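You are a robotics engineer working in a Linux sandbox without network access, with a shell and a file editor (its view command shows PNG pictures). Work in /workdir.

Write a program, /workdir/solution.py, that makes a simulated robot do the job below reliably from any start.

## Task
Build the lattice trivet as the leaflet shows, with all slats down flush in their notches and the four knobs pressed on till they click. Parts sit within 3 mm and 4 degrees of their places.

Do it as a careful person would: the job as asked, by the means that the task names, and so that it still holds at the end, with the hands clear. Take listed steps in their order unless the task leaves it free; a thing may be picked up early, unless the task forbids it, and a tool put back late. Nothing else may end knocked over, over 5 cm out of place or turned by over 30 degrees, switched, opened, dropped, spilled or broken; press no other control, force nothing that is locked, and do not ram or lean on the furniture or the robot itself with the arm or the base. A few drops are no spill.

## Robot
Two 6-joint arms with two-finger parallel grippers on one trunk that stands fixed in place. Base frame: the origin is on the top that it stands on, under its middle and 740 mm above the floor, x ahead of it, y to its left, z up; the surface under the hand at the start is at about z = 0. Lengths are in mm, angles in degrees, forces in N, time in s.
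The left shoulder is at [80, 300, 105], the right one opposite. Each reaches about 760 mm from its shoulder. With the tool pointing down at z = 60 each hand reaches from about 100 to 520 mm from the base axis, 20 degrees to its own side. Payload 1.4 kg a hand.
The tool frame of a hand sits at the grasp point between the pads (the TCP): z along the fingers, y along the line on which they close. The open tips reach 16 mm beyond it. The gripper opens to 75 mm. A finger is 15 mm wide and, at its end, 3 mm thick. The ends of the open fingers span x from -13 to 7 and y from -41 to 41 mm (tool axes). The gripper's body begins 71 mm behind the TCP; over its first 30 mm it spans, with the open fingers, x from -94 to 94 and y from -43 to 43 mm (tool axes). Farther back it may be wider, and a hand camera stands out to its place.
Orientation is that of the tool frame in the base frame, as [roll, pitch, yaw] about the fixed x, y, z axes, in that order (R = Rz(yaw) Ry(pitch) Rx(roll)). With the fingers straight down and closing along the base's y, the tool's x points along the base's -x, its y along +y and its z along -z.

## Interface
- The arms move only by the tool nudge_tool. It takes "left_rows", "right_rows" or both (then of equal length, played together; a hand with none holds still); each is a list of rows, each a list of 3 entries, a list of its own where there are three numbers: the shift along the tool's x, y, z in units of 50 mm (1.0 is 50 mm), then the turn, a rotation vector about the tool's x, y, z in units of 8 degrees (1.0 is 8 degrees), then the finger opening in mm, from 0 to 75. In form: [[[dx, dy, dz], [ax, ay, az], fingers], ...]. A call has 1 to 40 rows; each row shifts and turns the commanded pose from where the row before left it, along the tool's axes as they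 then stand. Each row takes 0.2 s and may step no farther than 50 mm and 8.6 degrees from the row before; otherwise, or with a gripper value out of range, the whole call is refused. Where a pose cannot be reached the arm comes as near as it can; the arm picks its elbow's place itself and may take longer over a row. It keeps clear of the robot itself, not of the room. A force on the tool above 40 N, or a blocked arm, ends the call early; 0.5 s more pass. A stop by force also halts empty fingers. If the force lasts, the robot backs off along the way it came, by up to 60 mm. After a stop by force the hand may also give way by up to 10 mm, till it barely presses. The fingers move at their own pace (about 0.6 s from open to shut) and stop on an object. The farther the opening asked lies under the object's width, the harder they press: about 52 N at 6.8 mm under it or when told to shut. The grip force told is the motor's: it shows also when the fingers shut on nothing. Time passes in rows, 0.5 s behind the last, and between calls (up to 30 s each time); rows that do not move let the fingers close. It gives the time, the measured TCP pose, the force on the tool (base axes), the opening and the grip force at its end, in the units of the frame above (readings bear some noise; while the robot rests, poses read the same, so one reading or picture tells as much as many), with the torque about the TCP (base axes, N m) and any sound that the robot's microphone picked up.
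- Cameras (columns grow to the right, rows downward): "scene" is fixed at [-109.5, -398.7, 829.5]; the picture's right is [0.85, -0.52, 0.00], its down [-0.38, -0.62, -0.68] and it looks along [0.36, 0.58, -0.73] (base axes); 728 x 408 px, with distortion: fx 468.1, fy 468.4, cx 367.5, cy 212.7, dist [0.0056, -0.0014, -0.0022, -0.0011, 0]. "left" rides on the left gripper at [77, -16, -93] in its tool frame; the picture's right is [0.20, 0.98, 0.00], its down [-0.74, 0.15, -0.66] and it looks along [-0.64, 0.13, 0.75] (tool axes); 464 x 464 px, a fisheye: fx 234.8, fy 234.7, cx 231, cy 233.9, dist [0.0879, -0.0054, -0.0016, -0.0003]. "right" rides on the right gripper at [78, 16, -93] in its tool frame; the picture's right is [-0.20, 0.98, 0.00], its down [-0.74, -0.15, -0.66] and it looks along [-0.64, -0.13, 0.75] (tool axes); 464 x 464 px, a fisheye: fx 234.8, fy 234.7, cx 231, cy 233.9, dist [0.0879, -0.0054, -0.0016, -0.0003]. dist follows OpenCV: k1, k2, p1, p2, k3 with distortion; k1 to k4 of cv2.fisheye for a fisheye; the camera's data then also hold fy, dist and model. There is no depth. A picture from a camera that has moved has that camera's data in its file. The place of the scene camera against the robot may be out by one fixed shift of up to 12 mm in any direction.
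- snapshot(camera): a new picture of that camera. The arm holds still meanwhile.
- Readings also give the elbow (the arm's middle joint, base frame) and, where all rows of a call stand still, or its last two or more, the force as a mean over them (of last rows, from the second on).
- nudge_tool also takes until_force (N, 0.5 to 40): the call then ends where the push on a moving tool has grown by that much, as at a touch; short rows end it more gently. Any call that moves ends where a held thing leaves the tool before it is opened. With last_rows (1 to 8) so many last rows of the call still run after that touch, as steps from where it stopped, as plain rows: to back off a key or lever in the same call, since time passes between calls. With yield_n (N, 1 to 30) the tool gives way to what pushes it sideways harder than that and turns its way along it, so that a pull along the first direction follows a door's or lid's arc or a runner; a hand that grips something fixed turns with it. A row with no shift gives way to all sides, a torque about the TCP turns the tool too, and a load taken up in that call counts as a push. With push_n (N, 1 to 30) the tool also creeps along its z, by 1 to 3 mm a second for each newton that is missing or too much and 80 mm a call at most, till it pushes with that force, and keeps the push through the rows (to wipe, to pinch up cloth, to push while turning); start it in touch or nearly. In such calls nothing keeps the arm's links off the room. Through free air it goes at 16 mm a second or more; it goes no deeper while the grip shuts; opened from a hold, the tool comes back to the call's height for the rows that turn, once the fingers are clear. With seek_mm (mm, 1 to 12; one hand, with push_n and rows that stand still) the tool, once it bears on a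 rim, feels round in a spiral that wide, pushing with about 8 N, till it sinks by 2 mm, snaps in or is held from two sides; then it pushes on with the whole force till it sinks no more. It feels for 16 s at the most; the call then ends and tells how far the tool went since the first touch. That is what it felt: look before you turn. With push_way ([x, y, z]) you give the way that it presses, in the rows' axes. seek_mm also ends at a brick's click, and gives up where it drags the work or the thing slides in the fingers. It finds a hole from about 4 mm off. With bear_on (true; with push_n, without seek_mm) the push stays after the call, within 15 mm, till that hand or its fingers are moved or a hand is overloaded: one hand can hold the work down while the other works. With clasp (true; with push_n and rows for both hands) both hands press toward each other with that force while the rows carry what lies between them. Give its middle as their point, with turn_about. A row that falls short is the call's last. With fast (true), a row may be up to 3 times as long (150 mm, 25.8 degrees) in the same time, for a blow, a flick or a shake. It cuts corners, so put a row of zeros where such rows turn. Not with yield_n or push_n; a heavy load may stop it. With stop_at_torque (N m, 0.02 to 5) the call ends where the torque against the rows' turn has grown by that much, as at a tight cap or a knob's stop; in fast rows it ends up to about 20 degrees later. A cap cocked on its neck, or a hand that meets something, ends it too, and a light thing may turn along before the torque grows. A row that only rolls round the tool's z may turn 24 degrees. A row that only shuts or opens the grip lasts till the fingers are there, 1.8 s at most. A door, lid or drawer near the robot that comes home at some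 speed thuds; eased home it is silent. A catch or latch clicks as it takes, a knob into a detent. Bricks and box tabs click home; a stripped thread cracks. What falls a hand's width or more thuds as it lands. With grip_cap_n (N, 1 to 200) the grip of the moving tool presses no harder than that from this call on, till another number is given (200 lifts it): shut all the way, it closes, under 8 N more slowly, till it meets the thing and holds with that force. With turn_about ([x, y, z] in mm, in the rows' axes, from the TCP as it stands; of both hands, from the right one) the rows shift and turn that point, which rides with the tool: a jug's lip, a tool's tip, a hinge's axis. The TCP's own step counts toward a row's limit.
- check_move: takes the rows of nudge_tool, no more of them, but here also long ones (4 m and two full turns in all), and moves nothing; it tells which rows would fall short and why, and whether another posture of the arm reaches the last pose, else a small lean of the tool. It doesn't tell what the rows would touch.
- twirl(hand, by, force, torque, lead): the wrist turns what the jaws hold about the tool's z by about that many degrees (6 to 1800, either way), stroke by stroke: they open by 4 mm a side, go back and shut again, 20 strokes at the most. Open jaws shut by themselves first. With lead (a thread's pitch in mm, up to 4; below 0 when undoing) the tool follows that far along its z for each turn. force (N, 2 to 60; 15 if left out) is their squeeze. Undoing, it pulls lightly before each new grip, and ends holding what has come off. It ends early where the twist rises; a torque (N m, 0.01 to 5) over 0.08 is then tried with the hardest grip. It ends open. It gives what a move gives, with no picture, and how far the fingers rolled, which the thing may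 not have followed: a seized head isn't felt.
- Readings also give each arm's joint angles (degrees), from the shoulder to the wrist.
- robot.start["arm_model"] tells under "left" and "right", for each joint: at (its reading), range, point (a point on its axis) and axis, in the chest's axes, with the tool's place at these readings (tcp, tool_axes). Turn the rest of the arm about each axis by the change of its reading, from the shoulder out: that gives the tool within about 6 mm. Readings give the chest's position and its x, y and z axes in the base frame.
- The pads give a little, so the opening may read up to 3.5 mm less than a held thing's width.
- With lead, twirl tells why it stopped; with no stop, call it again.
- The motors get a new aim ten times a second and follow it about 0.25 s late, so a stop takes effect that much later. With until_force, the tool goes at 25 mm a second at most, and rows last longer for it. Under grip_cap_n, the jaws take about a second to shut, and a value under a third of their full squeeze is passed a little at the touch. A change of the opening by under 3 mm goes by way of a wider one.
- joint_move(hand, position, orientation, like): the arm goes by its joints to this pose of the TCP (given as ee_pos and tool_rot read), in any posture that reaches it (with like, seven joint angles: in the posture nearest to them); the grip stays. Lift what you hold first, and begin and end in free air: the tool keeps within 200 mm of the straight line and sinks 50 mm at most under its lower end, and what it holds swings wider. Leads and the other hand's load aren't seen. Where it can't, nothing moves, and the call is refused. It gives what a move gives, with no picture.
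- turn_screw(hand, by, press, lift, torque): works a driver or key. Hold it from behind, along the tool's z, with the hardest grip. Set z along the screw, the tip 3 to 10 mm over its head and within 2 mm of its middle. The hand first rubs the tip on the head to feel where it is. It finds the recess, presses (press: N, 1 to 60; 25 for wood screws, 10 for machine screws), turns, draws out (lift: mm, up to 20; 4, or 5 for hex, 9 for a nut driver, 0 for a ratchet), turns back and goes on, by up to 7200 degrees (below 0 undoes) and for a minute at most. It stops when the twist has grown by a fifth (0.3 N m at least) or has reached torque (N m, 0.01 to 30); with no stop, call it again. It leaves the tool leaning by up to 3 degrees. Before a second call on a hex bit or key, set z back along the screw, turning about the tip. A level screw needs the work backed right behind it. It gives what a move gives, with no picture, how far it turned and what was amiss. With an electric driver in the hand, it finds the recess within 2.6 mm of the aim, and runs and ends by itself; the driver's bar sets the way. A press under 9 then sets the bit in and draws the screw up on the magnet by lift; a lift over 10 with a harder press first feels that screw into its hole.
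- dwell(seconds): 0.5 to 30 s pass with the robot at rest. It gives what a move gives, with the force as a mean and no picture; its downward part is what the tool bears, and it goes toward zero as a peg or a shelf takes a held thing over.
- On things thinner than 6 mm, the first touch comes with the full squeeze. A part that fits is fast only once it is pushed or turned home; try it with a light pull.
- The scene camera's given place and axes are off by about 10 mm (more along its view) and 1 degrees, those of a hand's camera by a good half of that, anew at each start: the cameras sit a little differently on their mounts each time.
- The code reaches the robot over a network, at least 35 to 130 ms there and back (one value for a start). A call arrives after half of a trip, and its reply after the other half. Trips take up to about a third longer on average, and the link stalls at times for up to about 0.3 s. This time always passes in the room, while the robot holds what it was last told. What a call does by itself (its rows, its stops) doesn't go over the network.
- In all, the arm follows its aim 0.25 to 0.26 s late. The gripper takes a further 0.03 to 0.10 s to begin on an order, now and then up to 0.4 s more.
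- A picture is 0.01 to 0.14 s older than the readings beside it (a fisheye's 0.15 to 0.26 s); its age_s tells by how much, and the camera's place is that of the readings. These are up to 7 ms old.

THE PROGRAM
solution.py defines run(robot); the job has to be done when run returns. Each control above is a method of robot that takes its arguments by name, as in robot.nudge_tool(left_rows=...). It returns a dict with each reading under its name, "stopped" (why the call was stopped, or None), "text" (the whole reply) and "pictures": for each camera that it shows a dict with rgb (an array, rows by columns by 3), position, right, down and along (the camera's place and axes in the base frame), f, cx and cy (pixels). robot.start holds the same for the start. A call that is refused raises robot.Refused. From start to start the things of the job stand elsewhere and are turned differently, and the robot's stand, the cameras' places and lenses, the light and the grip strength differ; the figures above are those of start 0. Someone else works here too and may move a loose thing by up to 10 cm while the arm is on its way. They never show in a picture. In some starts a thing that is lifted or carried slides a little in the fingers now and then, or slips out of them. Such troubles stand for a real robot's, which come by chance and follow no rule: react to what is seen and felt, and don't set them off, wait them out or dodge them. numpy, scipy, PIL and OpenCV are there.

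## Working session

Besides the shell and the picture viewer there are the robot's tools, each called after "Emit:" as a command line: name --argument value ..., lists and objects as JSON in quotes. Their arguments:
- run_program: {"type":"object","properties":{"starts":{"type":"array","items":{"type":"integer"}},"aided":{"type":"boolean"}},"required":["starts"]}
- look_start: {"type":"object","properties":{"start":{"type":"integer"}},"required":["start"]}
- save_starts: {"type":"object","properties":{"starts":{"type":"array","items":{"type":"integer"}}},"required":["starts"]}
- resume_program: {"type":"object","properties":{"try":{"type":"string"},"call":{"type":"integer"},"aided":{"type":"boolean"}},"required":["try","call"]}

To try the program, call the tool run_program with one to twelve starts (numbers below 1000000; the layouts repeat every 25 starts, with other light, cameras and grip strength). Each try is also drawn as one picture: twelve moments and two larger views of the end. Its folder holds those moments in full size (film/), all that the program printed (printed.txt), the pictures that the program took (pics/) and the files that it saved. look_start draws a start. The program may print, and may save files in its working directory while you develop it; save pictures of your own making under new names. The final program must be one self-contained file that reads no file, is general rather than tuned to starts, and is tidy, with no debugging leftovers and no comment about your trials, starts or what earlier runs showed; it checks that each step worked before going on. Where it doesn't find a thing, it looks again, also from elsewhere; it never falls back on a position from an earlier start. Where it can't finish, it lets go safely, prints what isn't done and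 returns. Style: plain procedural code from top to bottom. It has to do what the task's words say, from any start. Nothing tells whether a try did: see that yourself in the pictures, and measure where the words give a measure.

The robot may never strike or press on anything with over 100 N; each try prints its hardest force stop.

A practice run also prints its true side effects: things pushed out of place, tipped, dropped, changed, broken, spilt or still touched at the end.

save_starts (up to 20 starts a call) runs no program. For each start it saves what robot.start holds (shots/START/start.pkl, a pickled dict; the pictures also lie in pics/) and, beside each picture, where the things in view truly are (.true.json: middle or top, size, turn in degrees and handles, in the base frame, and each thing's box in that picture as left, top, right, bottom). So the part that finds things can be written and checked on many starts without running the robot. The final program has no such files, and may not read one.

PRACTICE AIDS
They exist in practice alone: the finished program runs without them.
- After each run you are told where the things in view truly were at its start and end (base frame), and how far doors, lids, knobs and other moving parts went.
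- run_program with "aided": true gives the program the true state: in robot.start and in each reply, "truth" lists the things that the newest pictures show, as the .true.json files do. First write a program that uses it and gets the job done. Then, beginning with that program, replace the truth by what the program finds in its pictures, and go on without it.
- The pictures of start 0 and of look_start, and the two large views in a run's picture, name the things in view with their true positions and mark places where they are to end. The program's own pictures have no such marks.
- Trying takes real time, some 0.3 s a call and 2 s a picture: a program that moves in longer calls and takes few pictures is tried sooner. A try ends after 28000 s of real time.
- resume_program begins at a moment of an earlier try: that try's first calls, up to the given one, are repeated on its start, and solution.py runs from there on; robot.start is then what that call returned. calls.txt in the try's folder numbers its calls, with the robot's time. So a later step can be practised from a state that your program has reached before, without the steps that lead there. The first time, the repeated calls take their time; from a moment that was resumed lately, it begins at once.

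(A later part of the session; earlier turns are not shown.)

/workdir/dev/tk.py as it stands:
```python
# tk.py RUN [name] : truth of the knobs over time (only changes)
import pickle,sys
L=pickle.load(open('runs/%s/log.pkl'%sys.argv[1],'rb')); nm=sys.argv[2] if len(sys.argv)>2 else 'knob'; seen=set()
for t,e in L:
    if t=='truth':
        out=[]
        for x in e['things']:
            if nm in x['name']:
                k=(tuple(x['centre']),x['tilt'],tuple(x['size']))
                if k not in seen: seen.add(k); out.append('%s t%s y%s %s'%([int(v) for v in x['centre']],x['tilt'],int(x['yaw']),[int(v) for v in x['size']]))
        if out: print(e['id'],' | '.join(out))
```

View /workdir/runs/015_start5/film.png

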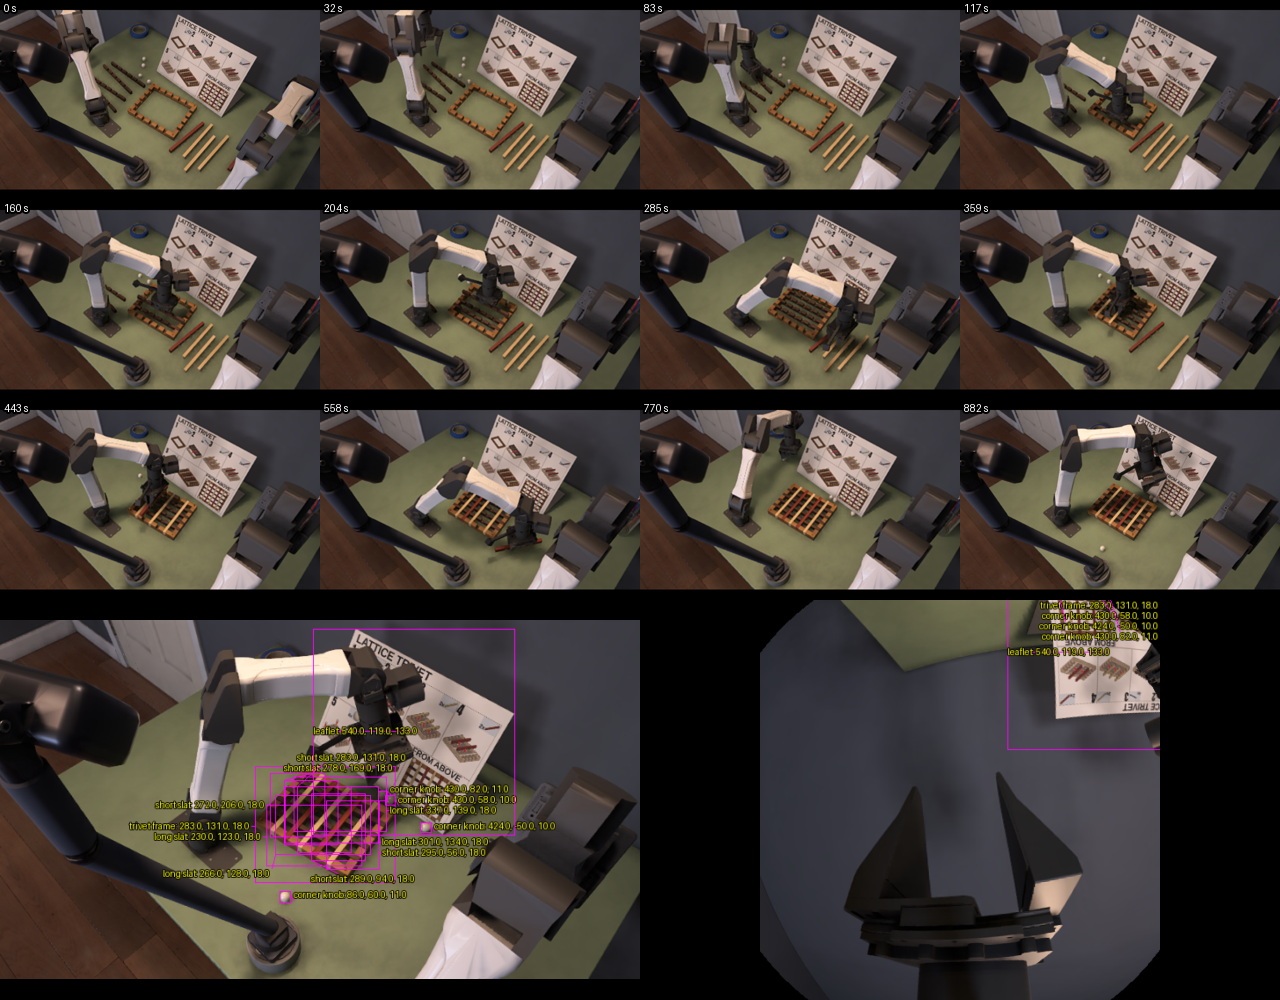

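```bash
cd /workdir; export OMP_NUM_THREADS=1 OPENBLAS_NUM_THREADS=1; grep "KNOWN\|PLAN\|PUT\|BUILT\|FAILED\|part:\|STOP\|TAKEN\|PLACED" runs/015_start21/log.txt | cut -c1-150 | head -60; python3 dev/tk.py 015_start21 long | sed -n '/^1[0-9][0-9] /p' | cut -c1-200 | sed 's/\[250, 12, 20\]//g' | head -50;  python3 dev/tk.py 015_start21 frame | head -20|sed 's/\[250, 200, 36\]//g' | tr '\n' ';'
```

```text
  52 c31 KNOWN left [ 0.16 -0.42 -0.    0.12  2.45 -4.39 -0.7   0.45 -0.04] cam [-9.91  1.42  9.37  0.14  0.4  -0.37] frame (298,131,88) leaflet (444,
  52 c31 PLAN long left (208,460,82) x-19/l0 cost 4 True cpu 0.1
  73 c34 PLAN long left (208,458,82) x-19/l0 cost 1 True cpu 0.1
  84 c39 TAKEN long 11.4 [ 1.15 -0.    0.61  0.    0.02  0.  ]
 119 c57 PLACED long [ 0.21  0.1  -0.72 -0.02 -0.43 -0.09]
 119 c57 BUILT long
 119 c57 PLAN long left (270,412,85) x-19/l0 cost 6 True cpu 0.1
 127 c60 PLAN long left (272,420,85) x-19/l0 cost 3 True cpu 0.0
 139 c65 TAKEN long 11.2 [ 2.02 -0.    0.06  0.    0.25  0.  ]
 199 c97 PLACED long [ 0.26 -0.25 -0.14  0.06 -0.37 -0.13]
 199 c97 BUILT long
 199 c97 PLAN long left (328,408,90) x-19/l0 cost 9 True cpu 0.0
 208 c100 PLAN long left (328,410,88) x-19/l0 cost 6 True cpu 0.0
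 219 c105 TAKEN long 11.1 [ 2.05 -0.   -0.45  0.    0.07  0.  ]
 266 c129 PLACED long [-0.1  -0.17 -0.43  0.03 -0.35 -0.11]
 266 c129 BUILT long
 266 c129 PLAN long left (145,325,95) x57/l12 cost 54 False cpu 0.1
 276 c132 PLAN long left (145,328,92) x57/l4 cost 37 False cpu 0.1
 287 c137 TAKEN long 11.3 [-0.15 -0.    0.24  0.   -0.43 -0.  ]
 317 c153 PUT
 317 c153 PLAN long left (288,528,45) x-19/l0 cost 1 True cpu 0.0
 321 c156 PLAN long left (288,528,45) x-19/l0 cost 0 True cpu 0.0
 332 c161 TAKEN long 10.6 [-1.42  0.   -0.9   0.   -0.29 -0.  ]
 334 c163    STOP stopped in row 8 (left hand): the held thing left the tool; the commanded pose is now the measured one
 335 c164 long part: the move was stopped: stopped in row 8 (left hand): the held thing left the tool; the commanded pose is now the measured one
 336 c166 PLAN long left (215,442,45) x-19/l0 cost 14 True cpu 0.0
 341 c169 PLAN long left (222,452,45) x-19/l0 cost 11 True cpu 0.0
 353 c174 TAKEN long 11.4 [ 1.1  -0.   -0.98  0.   -0.22 -0.  ]
 360 c178 long part: the part is not in the fingers as it should be
 380 c188 PUT
 380 c188 PLAN long left (255,352,15) x-19/l5 cost 3 True cpu 0.0
 384 c191 PLAN long left (260,355,15) x-19/l0 cost 8 True cpu 0.0
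 396 c196 TAKEN long 11.2 [-1.28 -0.    0.34  0.   -0.12 -0.  ]
 403 c200 long part: the frame has been moved
 403 c200 FAILED long
 473 c236 pale part: the long slat does not go into its notches
 490 c244 PUT
 490 c244 PLAN pale left (295,-80,7) x-35/l-5 cost 13 True cpu 0.0
 496 c247 PLAN pale left (238,-168,-32) x-40/l-4 cost 54 False cpu 0.4
 501 c250 PLAN pale left (238,-200,-30) x-79/l-28 cost 52 False cpu 0.5
 508 c253 PLAN pale left (242,-202,-30) x-79/l-28 cost 57 False cpu 0.5
 508 c253 pale part: what looked like a pale part is none
 513 c255 PLAN pale left (265,-215,-30) x-79/l-36 cost 66 False cpu 0.4
 517 c258 PLAN pale left (265,-215,-30) x-79/l-36 cost 67 False cpu 0.5
 517 c258 pale part: what looked like a pale part is none
 517 c258 FAILED pale
 517 c258 PLAN pale left (220,-188,-32) x-79/l-20 cost 58 False cpu 0.4
 523 c261 PLAN pale left (220,-188,-30) x-79/l-20 cost 59 False cpu 0.5
 523 c261 pale part: what looked like a pale part is none
 527 c263 pale part: no pale part is in sight and within reach
 571 c290 pale part: the left camera does not show the frame
 571 c290 FAILED pale
 571 c290 pale part: no pale part is in sight and within reach
 616 c317 KNOWN left [ 0.01 -0.81 -0.06 -0.15  2.39 -4.58 -1.2   0.2   0.05] cam [-9.91  1.42  9.37  0.14  0.4  -0.37] frame (236,126,73) leaflet (394
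 648 c334 KNOWN right [-0.05  0.3  -0.29  0.6   0.89 -1.03  0.1  -0.06 -0.27] cam [-0.26  3.27  4.44 -0.09 -0.33  0.49] frame (236,126,73) leaflet (39
 648 c334 pale part: no pale part is in sight and within reach
 699 c363 KNOWN left [ 0.   -0.77  0.12  0.1   2.5  -4.25 -1.16  0.74  0.01] cam [-9.91  1.42  9.37  0.14  0.4  -0.37] frame (236,125,73) leaflet (404
 729 c380 KNOWN right [-0.25  0.9  -1.6   1.46  0.71 -0.55 -0.68  0.56 -0.12] cam [-0.26  3.27  4.44 -0.09 -0.33  0.49] frame (236,125,73) leaflet (40
 729 c380 pale part: no pale part is in sight and within reach
 729 c380 FAILED pale
109 [276, 126, 60] t1 y88 
111 [278, 126, 42] t0 y88 
114 [278, 126, 18] t0 y88 
116 [278, 126, 19] t0 y88 
118 [278, 124, 19] t1 y88 
120 [278, 124, 19] t0 y88 
122 [278, 127, 19] t0 y88 
124 [278, 124, 20] t1 y88 
126 [278, 125, 19] t0 y88 
129 [278, 125, 18] t0 y88 
140 [203, 432, 58] t1 y-75 
143 [192, 491, 53] t2 y178 
146 [262, 489, 60] t1 y-135 
149 [291, 517, 62] t1 y-135 
156 [290, 515, 10] t0 y-135 
166 [286, 502, 10] t0 y-134 
178 [241, 51, 57] t2 y88  | [286, 104, 18] t0 y73  | [251, 114, 18] t0 y73  | [216, 124, 18] t0 y73 
181 [147, 44, 58] t1 y87 
184 [327, 363, 59] t0 y-165 
191 [326, 363, 10] t0 y-165 
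7 [296, 124, 18] t0 y-92 ;178 [233, 119, 18] t0 y-107 ;371 [233, 121, 18] t0 y-107 ;374 [230, 127, 18] t0 y-107 ;
```

View /workdir/runs/015_start21/film.png

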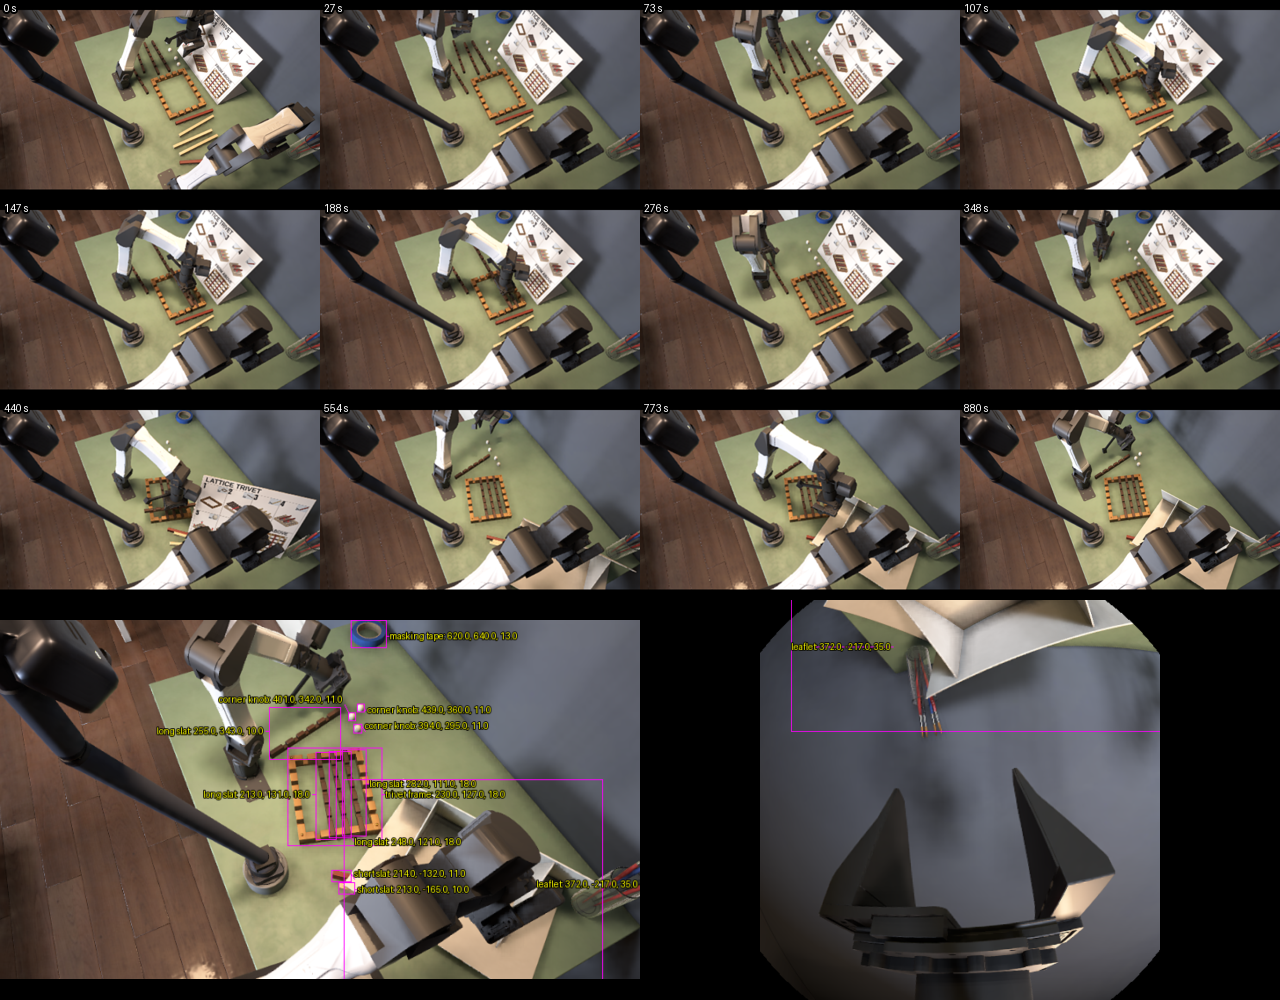

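```bash
cd /workdir; ls; ls dev; wc -l dev/p*.py; cat dev/p1_geom.py dev/p2_arm.py
```

```text
dev
dev_v1
pics
runs
shots
solution.py
start0
X0.pkl
a.png
a0.png
a22.png
a5.png
b.png
base0.py
base1.py
build.py
cal.pkl
cal2.pkl
dbg.py
ed.py
env.py
fake.py
fit0.pkl
lay.pkl
lay.py
mont.py
o1.txt
o2.txt
p1_geom.py
p2_arm.py
p3_see.py
p4_move.py
p5_find.py
p6_plan.py
p7_steps.py
p8_run.py
plot.py
rl.py
show.py
t1.py
t10.py
t11.py
t12.py
t13.py
t14.py
t15.py
t16.py
t17.py
t18.py
t19.py
t2.py
t20.py
t21.py
t22.py
t23.py
t24.py
t25.py
t26.py
t27.py
t28.py
t29.py
t3.py
t30.py
t31.py
t32.py
t33.py
t34.py
t4.py
t5.py
t6.py
t7.py
t8.py
t9.py
tk.py
tour0.pkl
tour22.pkl
tour5.pkl
v0.py
x_all.py
x_none.py
x_one.py
x_scan.py
x_survey.py
zoom.py
   84 dev/p1_geom.py
  121 dev/p2_arm.py
  259 dev/p3_see.py
   96 dev/p4_move.py
  284 dev/p5_find.py
  231 dev/p6_plan.py
  336 dev/p7_steps.py
   75 dev/p8_run.py
   17 dev/plot.py
 1503 total
"""Builds the lattice trivet: four long slats, three pale and two red short slats, four corner knobs.

Lengths are in mm and angles in degrees. A pose is a 4 x 4 matrix; most helpers also take stacks of them.
A slat's own x runs along it, and the origin of every part lies under its middle.
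"""
from contextlib import suppress
from functools import cache
from itertools import islice, pairwise, permutations

import cv2
import numpy as np
from numpy.linalg import inv, norm
from scipy.optimize import least_squares
from scipy.spatial import KDTree
from scipy.spatial.transform import Rotation

FRAME_LENGTH, FRAME_WIDTH, RAIL_WIDTH, RAIL_HEIGHT = 250, 200, 18, 28
SLAT_WIDTH, SLAT_HEIGHT, NOTCH_WIDTH, CHAMFER = 12, 20, 12.8, 1.2
SEAT_HEIGHT, PIN_HEIGHT, KNOB_RADIUS = 8, 8, 11
LONG_SLOTS = np.array([-54., -18, 18, 54])
SHORT_SLOTS = np.array([-76., -38, 0, 38, 76])
PINS = np.array([[114., 91], [114, -91], [-114, -91], [-114, 91]])
END_RAIL, SIDE_RAIL = (FRAME_LENGTH - RAIL_WIDTH) / 2, (FRAME_WIDTH - RAIL_WIDTH) / 2
LENGTH = {'long': 250, 'pale': 200, 'red': 200, 'knob': 22}
COUNT = {'long': 4, 'pale': 3, 'red': 2, 'knob': 4}
LEAFLET_WIDTH, LEAFLET_HEIGHT, LEAFLET_LEAN = 420, 297, 27


class Trouble(Exception):
    """A step did not work out."""


class Lost(Trouble):
    """A thing is not where it was seen last."""


# ---------------------------------------------------------------- poses

def pose(shift=(0, 0, 0), turn=(0, 0, 0)):
    """The pose with this place and this rotation vector."""
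    shift, turn = np.asarray(shift, float), np.asarray(turn, float)
    T = np.zeros(np.broadcast_shapes(shift.shape, turn.shape)[:-1] + (4, 4))
    matrices = Rotation.from_rotvec(np.radians(turn.reshape(-1, 3))).as_matrix()
    T[..., :3, :3] = matrices.reshape(turn.shape[:-1] + (3, 3))
    T[..., :3, 3] = shift
    T[..., 3, 3] = 1
    return T


def pose_of_axes(position, axes):
    return pose(position, np.degrees(Rotation.from_matrix(np.transpose(axes)).as_rotvec()))


def level(x, y, yaw, z=0):
    return pose([x, y, z], [0, 0, yaw])


def yaw_of(T):
    return np.degrees(np.arctan2(T[..., 1, 0], T[..., 0, 0]))


def wrap(angle, period=360):
    return (angle + period / 2) % period - period / 2


def apply(T, points):
    return np.asarray(points, float) @ np.swapaxes(T[..., :3, :3], -1, -2) + T[..., None, :3, 3]


def gap(A, B=np.eye(4)):
    """The shift and the rotation vector that lead from pose B to pose A."""
    turn = A[..., :3, :3] @ np.swapaxes(B[..., :3, :3], -1, -2)
    vector = Rotation.from_matrix(turn.reshape(-1, 3, 3)).as_rotvec().reshape(turn.shape[:-1])
    return np.concatenate([A[..., :3, 3] - B[..., :3, 3], np.degrees(vector)], -1)


def grid(*axes):
    return np.stack(np.meshgrid(*axes, indexing='ij'), -1).reshape(-1, len(axes)).astype(float)


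DOWN = pose(turn=[0, 180, 0])
HALF_TURN = pose(turn=[0, 0, 180])


# ---------------------------------------------------------------- arm model

JOINTS = [0, 1, 3, 4, 5, 6]
HOME = np.array([0., 0, 90, 0, 90, 0])
FOLDED = np.array([0., -30, 75, 80, 90, 0])
TIP = 16
FINGER_Z = np.array([16., 8, -4, -12, -25, -50])
FINGER_THICKNESS = np.array([2.5, 4.1, 6.1, 7.8, 13.2, 23.6])
FINGER_FRONT = 7
FINGER_BACK = np.array([-3.9, -11.4, -21, -26, -35, -55])
CAMERA_PLACE = {'left': [77, -16, -93], 'right': [77, 16, -93]}
BASE_PLATE = np.array([[-38, -100, 0], [38, 100, 20]])


def make_arm(robot, name):
    """The arm's model, restated for the posture HOME, in which all its axes lie along those of the base."""
    start = robot.start
    model, chest = start['arm_model'][name], np.array(start['chest position'])
    given = {'home': np.array(model['at'])[JOINTS], 'point': np.array(model['point'])[JOINTS] + chest,
             'axis': np.array(model['axis'])[JOINTS], 'tool': pose_of_axes(model['tcp'] + chest, model['tool_axes'])}
    moves = links(given, HOME)
    points, tool = apply(moves, given['point'][:, None])[:, 0], tool_pose(given, HOME)
    points[:, 1] = tool[1, 3] = points[0, 1]
    points[5, 2] = points[3, 2]
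    arm = {'robot': robot, 'name': name, 'home': HOME, 'range': np.array(model['range'])[JOINTS], 'point': points,
           'axis': np.round(moves[:, :3, :3] @ given['axis'][..., None])[..., 0], 'tool': pose(tool[:3, 3], [0, 90, 0]),
           'errors': np.zeros(9), 'lag': np.array([[.5, .7, .9, .7, .7, .7]] * 2),
           'known': False, 'tours': 0, 'opening': 75, 'load': None}
    take_reading(arm, start)
    arm['aim'] = arm['read']
    arm['goal'] = arm['q']
    arm['camera'] = arm['given camera'] = inv(arm['read']) @ given_camera(start['pictures'][name])
    return arm


def given_camera(picture):
    return pose_of_axes(picture['position'], [picture['right'], picture['down'], picture['along']])


def links(arm, q):
    """How each link has moved from the posture in which the model is given."""
    moves = pose(arm['point'], (q - arm['home'])[..., None] * arm['axis']) @ pose(-arm['point'])
    for i in range(1, 6):
        moves[..., i, :, :] = moves[..., i - 1, :, :] @ moves[..., i, :, :]
    return moves


def tool_pose(arm, q):
    return links(arm, q)[..., 5, :, :] @ arm['tool']


def jacobian(arm, q):
    """How the tool shifts and turns for a degree of each joint."""
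    moves = links(arm, q)
    tcp = (moves[..., 5, :, :] @ arm['tool'])[..., None, :3, 3]
    axes = (moves[..., :3, :3] @ arm['axis'][..., None])[..., 0]
    points = apply(moves, arm['point'][:, None])[..., 0, :]
    return np.swapaxes(np.concatenate([np.radians(np.cross(axes, tcp - points)), axes], -1), -1, -2)


def bearing(arm, point):
    offset = point[..., :2] - arm['point'][0, :2]
    return np.degrees(np.arctan2(offset[..., 1], offset[..., 0]))


def distance(arm, point):
    return norm(point[..., :2] - arm['point'][0, :2], axis=-1)


def solve(arm, T):
    """The joint angles for tool pose T, and by how many degrees they keep off their ends (below 0: out of reach).

    Points in the arm's upright plane are complex numbers: outwards and upwards.
    """
    foot, shoulder, elbow, bend = arm['point'][:4] @ [1, 0, 1j]
    upper, fore, hand = elbow - shoulder, bend - elbow, arm['point'][4, 0] - bend.real
    moved = T @ inv(arm['tool'])
    wrist = apply(moved, arm['point'][3:4] + [hand, 0, 0])[..., 0, :]
    azimuth = bearing(arm, wrist)
    M = (pose(turn=-azimuth[..., None] * [0, 0, 1]) @ moved)[..., :3, :3]
    pitch, yaw = np.arctan2(-M[..., 2, 0], M[..., 0, 0]), np.arcsin(M[..., 1, 0].clip(-1, 1))
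    span = foot.real + distance(arm, wrist) + 1j * wrist[..., 2] - hand * np.exp(-1j * pitch) - shoulder
    fold = np.arccos(np.clip((abs(span) ** 2 - abs(upper) ** 2 - abs(fore) ** 2) / 2 / abs(upper * fore), -1, 1))
    fold = fold - np.angle(upper / fore)
    lift = np.angle((upper + fore * np.exp(-1j * fold)) / span)
    turns = [np.radians(azimuth), lift, fold, pitch - lift - fold, yaw, np.arctan2(-M[..., 1, 2], M[..., 1, 1])]
    q = HOME + wrap(np.degrees(np.stack(turns, -1))) * arm['axis'].sum(1)
    spare = np.minimum(q - arm['range'][:, 0], arm['range'][:, 1] - q).min(-1)
    return q, np.minimum(spare, (abs(upper) + abs(fore) - abs(span)) / 2)


def joint_errors(arm, q, errors=None):
    """True minus read joint angles: a fixed offset each, and sag that grows with the lever."""
    errors = arm['errors'] if errors is None else errors
    lever = jacobian(arm, q)[..., 2, :] / 5
    return errors[:6] + np.r_[0, errors[6:], 0, 0] * lever


def take_reading(arm, reply):
    name = arm['name']
    turn = Rotation.from_euler('xyz', reply[name + '_tool_rot'], degrees=True)
    arm['read'] = pose(reply[name + '_ee_pos'], np.degrees(turn.as_rotvec()))
    arm['read q'] = solve(arm, arm['read'])[0]
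    arm['q'] = arm['read q'] + joint_errors(arm, arm['read q'])
    arm['pose'] = tool_pose(arm, arm['q'])
    arm['width'] = reply[name + '_grip_width']


def motor_angles(arm, q):
    return q - joint_errors(arm, q - joint_errors(arm, q))


def polar_pose(arm, azimuth, radius, height, roll=0, lean=0):
    """A tool pose given from the arm's own axis; a lean points the fingers outwards."""
    azimuth, radius, height, roll, lean = np.broadcast_arrays(azimuth, radius, height, roll, lean)
    nil = 0 * azimuth
    return (pose(arm['point'][0] * [1, 1, 0], np.stack([nil, nil, azimuth], -1))
            @ pose(np.stack([radius, nil, height], -1), np.stack([nil, -lean, nil], -1))
            @ pose(turn=np.stack([nil, nil, roll], -1)) @ DOWN)
```

```bash
cd /workdir; cat dev/p3_see.py dev/p4_move.py
```

```text
# ---------------------------------------------------------------- shapes

def notched_bar(length, width, height, notches, floor):
    """Edges and solid boxes (low corner, high corner) of a bar along x whose notches open upwards."""
    half, lip = NOTCH_WIDTH / 2, height - CHAMFER
    outline = [(-length / 2, 0), (-length / 2, height)]
    for x in notches:
        outline += [(x - half - CHAMFER, height), (x - half, lip), (x - half, floor),
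                    (x + half, floor), (x + half, lip), (x + half + CHAMFER, height)]
    outline += [(length / 2, height), (length / 2, 0)]
    edges = []
    for (x0, z0), (x1, z1) in zip(outline, outline[1:] + outline[:1]):
        edges += [[[x0, y, z0], [x1, y, z1]] for y in (-width / 2, width / 2)]
        edges += [[[x0, -width / 2, z0], [x0, width / 2, z0]]] * (z0 != lip)
    teeth = zip([-length / 2, *(notches + half)], [*(notches - half), length / 2])
    boxes = [[[a, -width / 2, 0], [b, width / 2, height]] for a, b in teeth]
    return {'edges': np.array(edges), 'boxes': np.array(boxes + [[[-length / 2, -width / 2, 0], [length / 2, width / 2, floor]]])}


def placed(shape, T):
    """The shape at pose T, which turns it by right angles only."""
    return {'edges': apply(T, shape['edges']), 'boxes': np.sort(apply(T, shape['boxes']), axis=1)}


def joined(shapes):
    return {key: np.concatenate([shape[key] for shape in shapes]) for key in ('edges', 'boxes')}


def frame_shape():
    side = notched_bar(FRAME_LENGTH, RAIL_WIDTH, RAIL_HEIGHT, SHORT_SLOTS, SEAT_HEIGHT)
    end = notched_bar(FRAME_WIDTH - 2 * RAIL_WIDTH, RAIL_WIDTH, RAIL_HEIGHT, LONG_SLOTS, SEAT_HEIGHT)
    return joined([placed(side, level(0, y, 0)) for y in (SIDE_RAIL, -SIDE_RAIL)]
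                  + [placed(end, level(x, 0, 90)) for x in (END_RAIL, -END_RAIL)])


def finger_lines(opening, side):
    """The front outer edge and the back inner edge of a finger, in the tool's axes."""
    front = np.column_stack([0 * FINGER_Z + FINGER_FRONT, side * (opening / 2 + FINGER_THICKNESS), FINGER_Z])
    return front, np.column_stack([FINGER_BACK, 0 * FINGER_Z + side * opening / 2, FINGER_Z])


def finger_shape(opening):
    lines = [line for side in (-1, 1) for line in finger_lines(opening, side)]
    edges = [[a, b] for line in lines for a, b in zip(line[:4], line[1:5])]
    return {'edges': np.array(edges), 'boxes': np.zeros((0, 2, 3))}


FRAME = frame_shape()
SHORT_SLAT = placed(notched_bar(LENGTH['pale'], SLAT_WIDTH, SLAT_HEIGHT, LONG_SLOTS, SLAT_HEIGHT / 2),
                    pose([0, 0, SLAT_HEIGHT], [180, 0, 0]))
SHAPES = {'long': notched_bar(LENGTH['long'], SLAT_WIDTH, SLAT_HEIGHT, SHORT_SLOTS, SLAT_HEIGHT / 2),
          'pale': SHORT_SLAT, 'red': SHORT_SLAT}


def edge_points(edges, spacing):
    """Points along the edges, with the direction of the edge at each."""
    points, ways = [], []
    for a, b in edges:
        length = norm(b - a)
        count = int((length - 2) / spacing) + 1 if length > 3 else 0
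        points += [a + (b - a) * (1 + (i + .5) / count * (length - 2)) / length for i in range(count)]
        ways += [(b - a) / length] * count
    return np.array(points), np.array(ways)


def hidden(points, eye, boxes):
    sight = (eye - points + 1e-9)[:, None]
    a, b = (boxes[:, 0] + .15 - points[:, None]) / sight, (boxes[:, 1] - .15 - points[:, None]) / sight
    enter, leave = np.minimum(a, b).max(2), np.maximum(a, b).min(2)
    return ((leave > enter) & (leave > 0) & (enter < 1)).any(1)


# ---------------------------------------------------------------- pictures

# log(red / green) and log(blue / green) against those of the table, and the spread of the first
COLOURS = {'table': (0, 0, .07), 'knob': (.08, .25, .07), 'pale': (.23, -.1, .06),
           'frame': (.41, -.27, .08), 'long': (.37, .07, .08), 'red': (.82, -.02, .16)}
CHANNEL = {name: i for i, name in enumerate(COLOURS)}


def project(view, points):
    """Pixels of points given in the camera's axes."""
    k = view['dist']
    if view['model'] == 'fisheye':
        radius = norm(points[..., :2], axis=-1, keepdims=True) + 1e-9
        angle = np.minimum(np.arctan2(radius, points[..., 2:]), 1.6)
        flat = points[..., :2] / radius * angle * np.polyval([*k[3::-1], 1], angle ** 2)
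    else:
        flat = points[..., :2] / np.maximum(points[..., 2:], 1)
        square = np.minimum((flat ** 2).sum(-1, keepdims=True), 2)
        tangential = np.array([k[3], k[2]])
        flat = flat * (np.polyval([k[4], k[1], k[0], 1], square) + 2 * flat @ tangential[:, None]) + square * tangential
    return flat * [view['f'], view['fy']] + [view['cx'], view['cy']]


def look_up(image, pixels):
    flat = pixels.reshape(-1, 2).astype(np.float32)
    rows = np.resize(flat, (len(flat) // 1024 + 1, 1024, 2))
    values = cv2.remap(image, rows, None, cv2.INTER_LINEAR, borderValue=0).reshape((-1,) + image.shape[2:])
    return values[:len(flat)].reshape(pixels.shape[:-1] + image.shape[2:])


def blurred(image, sigma):
    return cv2.GaussianBlur(image.astype(np.float32), (0, 0), sigma)


def open_pixels(view, camera=None, opening=0):
    """1 where a picture shows the room, 0 at its rim and where it shows the camera's own hand."""
    mask = np.zeros(view['rgb'].shape[:2], np.uint8)
    mask[3:-3, 3:-3] = 1
    if camera is not None:
        rows, columns = np.indices(mask.shape)
        mask[np.hypot(columns - view['cx'], rows - view['cy']) > 1.1 * view['f']] = 0
        body = [[FINGER_FRONT, y * way, z] for z, way in ((-46, 1), (-250, -1)) for y in range(-90, 91, 10)]
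        outlines = [np.round(project(view, apply(inv(camera), body))).astype(np.int32)]
        for side in (-1, 1):
            corners = np.vstack([*finger_lines(opening, side), [[FINGER_FRONT, side * opening / 2, TIP]]])
            outlines.append(cv2.convexHull(np.round(project(view, apply(inv(camera), corners))).astype(np.int32)))
        for outline in outlines:
            cv2.fillPoly(mask, [outline], 0)
            cv2.polylines(mask, [outline], True, 0, 5)
    return mask.astype(np.float32)


def colour_classes(view):
    """For each pixel, how well it matches each of COLOURS, and how much brighter it is than the table."""
    light = np.log(blurred(view['rgb'], .6) + 4)
    hue = light[..., ::2] - light[..., 1:2]
    table = (view['open'] > 0) & (hue[..., 0] < .2) & (hue[..., 1] < -.1) & (light[..., 1] > 3.5)
    if table.sum() < 200:
        return np.zeros(hue.shape[:2] + (len(COLOURS),), np.float32), light[..., 1] * 0
    table &= hue[..., 1] < np.percentile(hue[table][:, 1], 15) + .1
    hue = hue - np.median(hue[table], 0)
    misses = [(((hue - middle) / [across, .1]) ** 2).sum(-1) / 2 for *middle, across in COLOURS.values()]
    match = np.exp(-np.stack(misses, -1)) * view['open'][..., None]
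    return (match / (match.sum(-1, keepdims=True) + .02)).astype(np.float32), light[..., 1] - np.median(light[..., 1][table])


def pixels_and_normals(view, T, points, ways):
    pixels = project(view, apply(T, points))
    along = project(view, apply(T, points + ways)) - pixels
    length = norm(along, axis=-1, keepdims=True) + 1e-9
    return pixels, along[..., ::-1] * [-1, 1] / length, length[..., 0]


def nearest_edges(image, pixels, normals, reach):
    """How far along each normal the best colour edge lies, and how strong it is."""
    offsets = np.arange(-reach - 1, reach + 1.01, .5)
    profile = look_up(image, pixels[:, None] + normals[:, None] * offsets[:, None])
    slope = norm(profile[:, 2:] - profile[:, :-2], axis=2)
    before, here, after = slope[:, :-2], slope[:, 1:-1], slope[:, 2:]
    offsets = offsets[2:-2]
    peaks = here * (here >= before) * (here >= after)
    best = np.arange(len(pixels)), np.argmax(peaks * np.exp(-(offsets / reach) ** 2), 1)
    fine = (before[best] - after[best]) / (before[best] - 2 * here[best] + after[best] - 1e-9)
    return offsets[best[1]] + np.clip(fine, -2, 2) / 4, peaks[best]


def crowded(pixels, normals):
    """Which points of an outline have another edge running so close by that the picture can't tell the two apart."""
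    away, near = KDTree(pixels).query(pixels, 8)
    across, alike = (abs((vectors * normals[:, None]).sum(-1)) for vectors in (pixels[near] - pixels[:, None], normals[near]))
    return ((away < 7) & (across > np.maximum(.5, away / 4)) & (across < 4) & (alike > .9)).any(1)


def fit_outline(view, outline, T, spread, reaches=(4, 3, 2, 1.5, 1.5)):
    """Draws an outline onto the picture's edges, starting at pose T in the camera's axes.

    outline(eye) gives the points that are in sight and their directions. spread tells how far the pose may be off
    along and about its own axes. Returns the pose and how many points, and which share of them, lie on an edge.
    """
    image, change = blurred(view['rgb'], .6), np.zeros(6)
    for reach in reaches:
        now = T @ pose(change[:3], change[3:])
        points, ways = outline(inv(now)[:3, 3])
        pixels, normals, length = pixels_and_normals(view, now, points, ways)
        usable = (look_up(view['open'], pixels) > .99) & (length > .2)
        if usable.sum() < 8:
            return now, 0, 0
        points, pixels, normals = points[usable], pixels[usable], normals[usable]
        offsets, strength = nearest_edges(image, pixels, normals, reach)
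        weights = np.clip((strength - 4) / 16, 0, 1) * np.where(crowded(pixels, normals), .02, 1)
        probes = change + np.eye(6) * .01
        moved = project(view, apply(T @ pose(probes[:, :3], probes[:, 3:]), points))
        J, step = ((moved - pixels) * normals).sum(-1).T / .01, np.zeros(6)
        prior = np.diag(1 / np.square(spread))
        for _ in range(6):
            trust = weights / (1 + ((J @ step - offsets) / (reach / 4)) ** 2)
            step = np.linalg.solve((J.T * trust) @ J + prior, (J.T * trust) @ offsets - prior @ change)
        change = change + step
    hits = (abs(J @ step - offsets) < .7) & (strength > 5.6)
    return T @ pose(change[:3], change[3:]), hits.sum(), hits.mean()


def outline_of(shape, cover=None, spacing=2):
    """The outline of a shape for fit_outline; cover is a further shape that hides parts of it."""
    points, ways = edge_points(shape['edges'], spacing)
    boxes = joined([shape, cover])['boxes'] if cover else shape['boxes']

    @cache
    def in_sight(*eye):
        seen = ~hidden(points, np.array(eye), boxes)
        return points[seen], ways[seen]
    return lambda eye: in_sight(*np.round(eye / 2) * 2)


def ball_outline(eye):
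    """The outline of a knob for fit_outline."""
    sight = eye - [0, 0, KNOB_RADIUS]
    ahead, sine = sight / norm(sight), KNOB_RADIUS / norm(sight)
    across = np.cross(ahead, [0, 1, 0]) / norm(np.cross(ahead, [0, 1, 0]))
    angles = np.linspace(0, 2 * np.pi, 72, endpoint=False)[:, None]
    spokes = np.cos(angles) * across + np.sin(angles) * np.cross(ahead, across)
    return KNOB_RADIUS * (spokes * np.sqrt(1 - sine ** 2) + ahead * sine + [0, 0, 1]), np.cross(ahead, spokes)


def part_outline(kind, cover=None):
    return ball_outline if kind == 'knob' else outline_of(SHAPES[kind], cover)


def best_on_edges(view, outline, poses):
    """The one of these poses at which an outline lies best on the picture's edges."""
    points, ways = outline(inv(poses).mean(0)[:3, 3])
    shown = np.flatnonzero(look_up(view['open'], project(view, apply(poses.mean(0), points))) > .99)
    some = np.random.default_rng(0).permutation(shown)[:160]
    pixels, normals, _ = pixels_and_normals(view, poses, points[some], ways[some])
    image = blurred(np.log(view['rgb'] + 8.), 1)
    steps = norm(look_up(image, pixels + 1.5 * normals) - look_up(image, pixels - 1.5 * normals), axis=-1)
    return poses[np.argmax((np.sqrt(steps) * look_up(view['open'], pixels)).sum(1))]


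def locate(view, outline, T, changes, spread):
    """fit_outline from T, or from one of these changes to it if that does clearly better."""
    other = best_on_edges(view, outline, T @ pose(changes[:, :3], changes[:, 3:]))
    first, second = fit_outline(view, outline, T, spread), fit_outline(view, outline, other, spread)
    return second if second[1] > 1.04 * first[1] else first


def search(score, spread, rounds=15, count=300):
    """The six numbers that score best, found by drawing ever closer around the best of each round."""
    random = np.random.default_rng(0)
    mean, cover = np.zeros(6), np.diag(np.square(spread, dtype=float))
    for done in range(rounds):
        draws = random.multivariate_normal(mean, cover, count)
        best = draws[np.argsort(-score(draws, done / rounds))[:count // 10]]
        cover = .7 * (best - mean).T @ (best - mean) / len(best) + .3 * cover
        mean = best.mean(0)
    return mean


def camera_on_hand(arm, views):
    """Where the hand's camera truly sits, from the open fingers, which stay put while the room goes by."""
    view = dict(views[0], rgb=np.mean([view['rgb'] for view in views], 0))
    view['open'] = open_pixels(view)
    outline = outline_of(finger_shape(75), spacing=1)
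    shifts = grid(np.arange(-20, 21, 1.3), np.arange(-13, 14, 1.3), np.arange(-22, 21, 2))
    T = best_on_edges(view, outline_of(finger_shape(75), spacing=4), inv(arm['given camera']) @ pose(shifts))
    T, _, share = fit_outline(view, outline, T, [5, 5, 5, .6, .6, .6], (3, 2, 2, 1.5, 1.5))
    return inv(T), share
# ---------------------------------------------------------------- moving

def rows_for(arm, aims):
    steps = gap(inv(np.concatenate([[arm['aim']], aims[:-1]])) @ aims).round(5)
    return [[list(step[:3] / 50), list(step[3:] / 8), float(arm['opening'])] for step in steps]


def send(arm, angles, **options):
    """Plays one row for each set of motor angles."""
    aims = tool_pose(arm, np.array(angles))
    rows = rows_for(arm, aims)
    for first in range(0, len(rows), 40):
        reply = arm['robot'].nudge_tool(**{arm['name'] + '_rows': rows[first:first + 40]}, **options)
        arm['aim'] = aims[first:first + 40][-1]
        take_reading(arm, reply)
        if reply['stopped']:
            arm['goal'] = arm['q']
            anchor(arm)
            raise Trouble('the move was stopped: %s' % reply['stopped'])
    return reply


def anchor(arm):
    """Rows are relative, so their errors add up: this ties the robot's aim to the arm's goal again."""
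    angles = motor_angles(arm, arm['goal'])
    arm['aim'] = tool_pose(arm, angles)
    with suppress(arm['robot'].Refused):
        take_reading(arm, arm['robot'].joint_move(
            hand=arm['name'], position=list(arm['aim'][:3, 3]), like=list(np.insert(angles, 2, 0)),
            orientation=list(Rotation.from_matrix(arm['aim'][:3, :3]).as_euler('xyz', degrees=True))))


def follow(arm, path, free=True):
    """Runs through true joint angles, leading each joint by the lag that its friction causes.

    A move through free air also teaches how large that lag is.
    """
    path = np.array(path)
    steps = np.diff(path, axis=0, prepend=[arm['goal']])
    way = np.clip(steps / .04, -1, 1)
    angles = motor_angles(arm, path)
    led = angles + way * np.where(way > 0, arm['lag'][0], arm['lag'][1])
    arm['goal'] = path[-1]
    reply = send(arm, [*led, led[-1], led[-1], led[-1], angles[-1]])
    if free:
        short = np.clip((angles[-1] - arm['read q']) * way[-1], -1, 1) * (abs(steps[-4:].sum(0)) > .6)
        arm['lag'] = np.clip(arm['lag'] + .35 * short * [way[-1] > 0, way[-1] < 0], -1, 2.5)
    return reply


def swing(arm, a, b):
    """Joint angles for the rows of a move from a to b by the joints, if possible with the height changing evenly."""
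    poses = tool_pose(arm, np.linspace(a, b, 12))
    steps = gap(poses[1:], poses[:-1])
    count = int(11 * max(norm(steps[:, :3], axis=1).max() / 40, norm(steps[:, 3:], axis=1).max() / 7)) + 5
    pace = np.minimum(1, np.minimum(np.arange(1, count + 1) / 3, np.arange(count, 0, -1) / 5))
    parts = np.cumsum(pace) / pace.sum()
    path = a + parts[:, None] * (b - a)
    between = tool_pose(arm, path)
    between[:, 2, 3] = np.interp(parts, [0, 1], poses[[0, -1], 2, 3])
    even, spare = solve(arm, between)
    return even if spare.min() >= 0 and abs(even - path).max() < 20 else path


def straight(arm, poses, pace=8):
    """Joint angles for the rows of straight moves through tool poses."""
    between = []
    for begin, end in pairwise(poses):
        way = gap(end, begin)
        parts = np.linspace(0, 1, int(max(norm(way[:3]) / pace, norm(way[3:]) / 3, 2)) + 2)[1:, None] * way
        between.append(pose(parts[:, :3] + begin[:3, 3], parts[:, 3:]) @ pose(turn=gap(begin)[3:]))
    path, spare = solve(arm, np.concatenate(between))
    if spare.min() < -1:
        raise Trouble('a pose is out of reach')
    return path


def move(arm, poses, pace=8, free=True):
    return follow(arm, straight(arm, [tool_pose(arm, arm['goal']), *poses], pace), free)


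def run_up(arm, T):
    """Arrives at tool pose T from above with every joint sliding, which stick and slip spoil least."""
    path = straight(arm, [tool_pose(arm, arm['goal']), T], 12)
    q = path[-1]
    J = jacobian(arm, q)
    ways = grid([1], [1], *[[-1, 1]] * 4) * [1.1, 1.1 + 6 / abs(J[2, 1]), 1.1, 1.1, 1.1, 1.1]
    moved = ways @ J.T
    way = ways[np.argmin(norm(moved[:, :2], axis=1) + 2 * norm(moved[:, 3:], axis=1) + moved[:, 2] / 2)]
    back = path - np.linspace(0, 1, len(path))[:, None].clip(.6) * way
    follow(arm, [*back, *np.linspace(q - way, q, 5)[1:]])


def set_fingers(arm, opening):
    arm['opening'] = opening
    send(arm, [motor_angles(arm, arm['goal'])] * 3)
```

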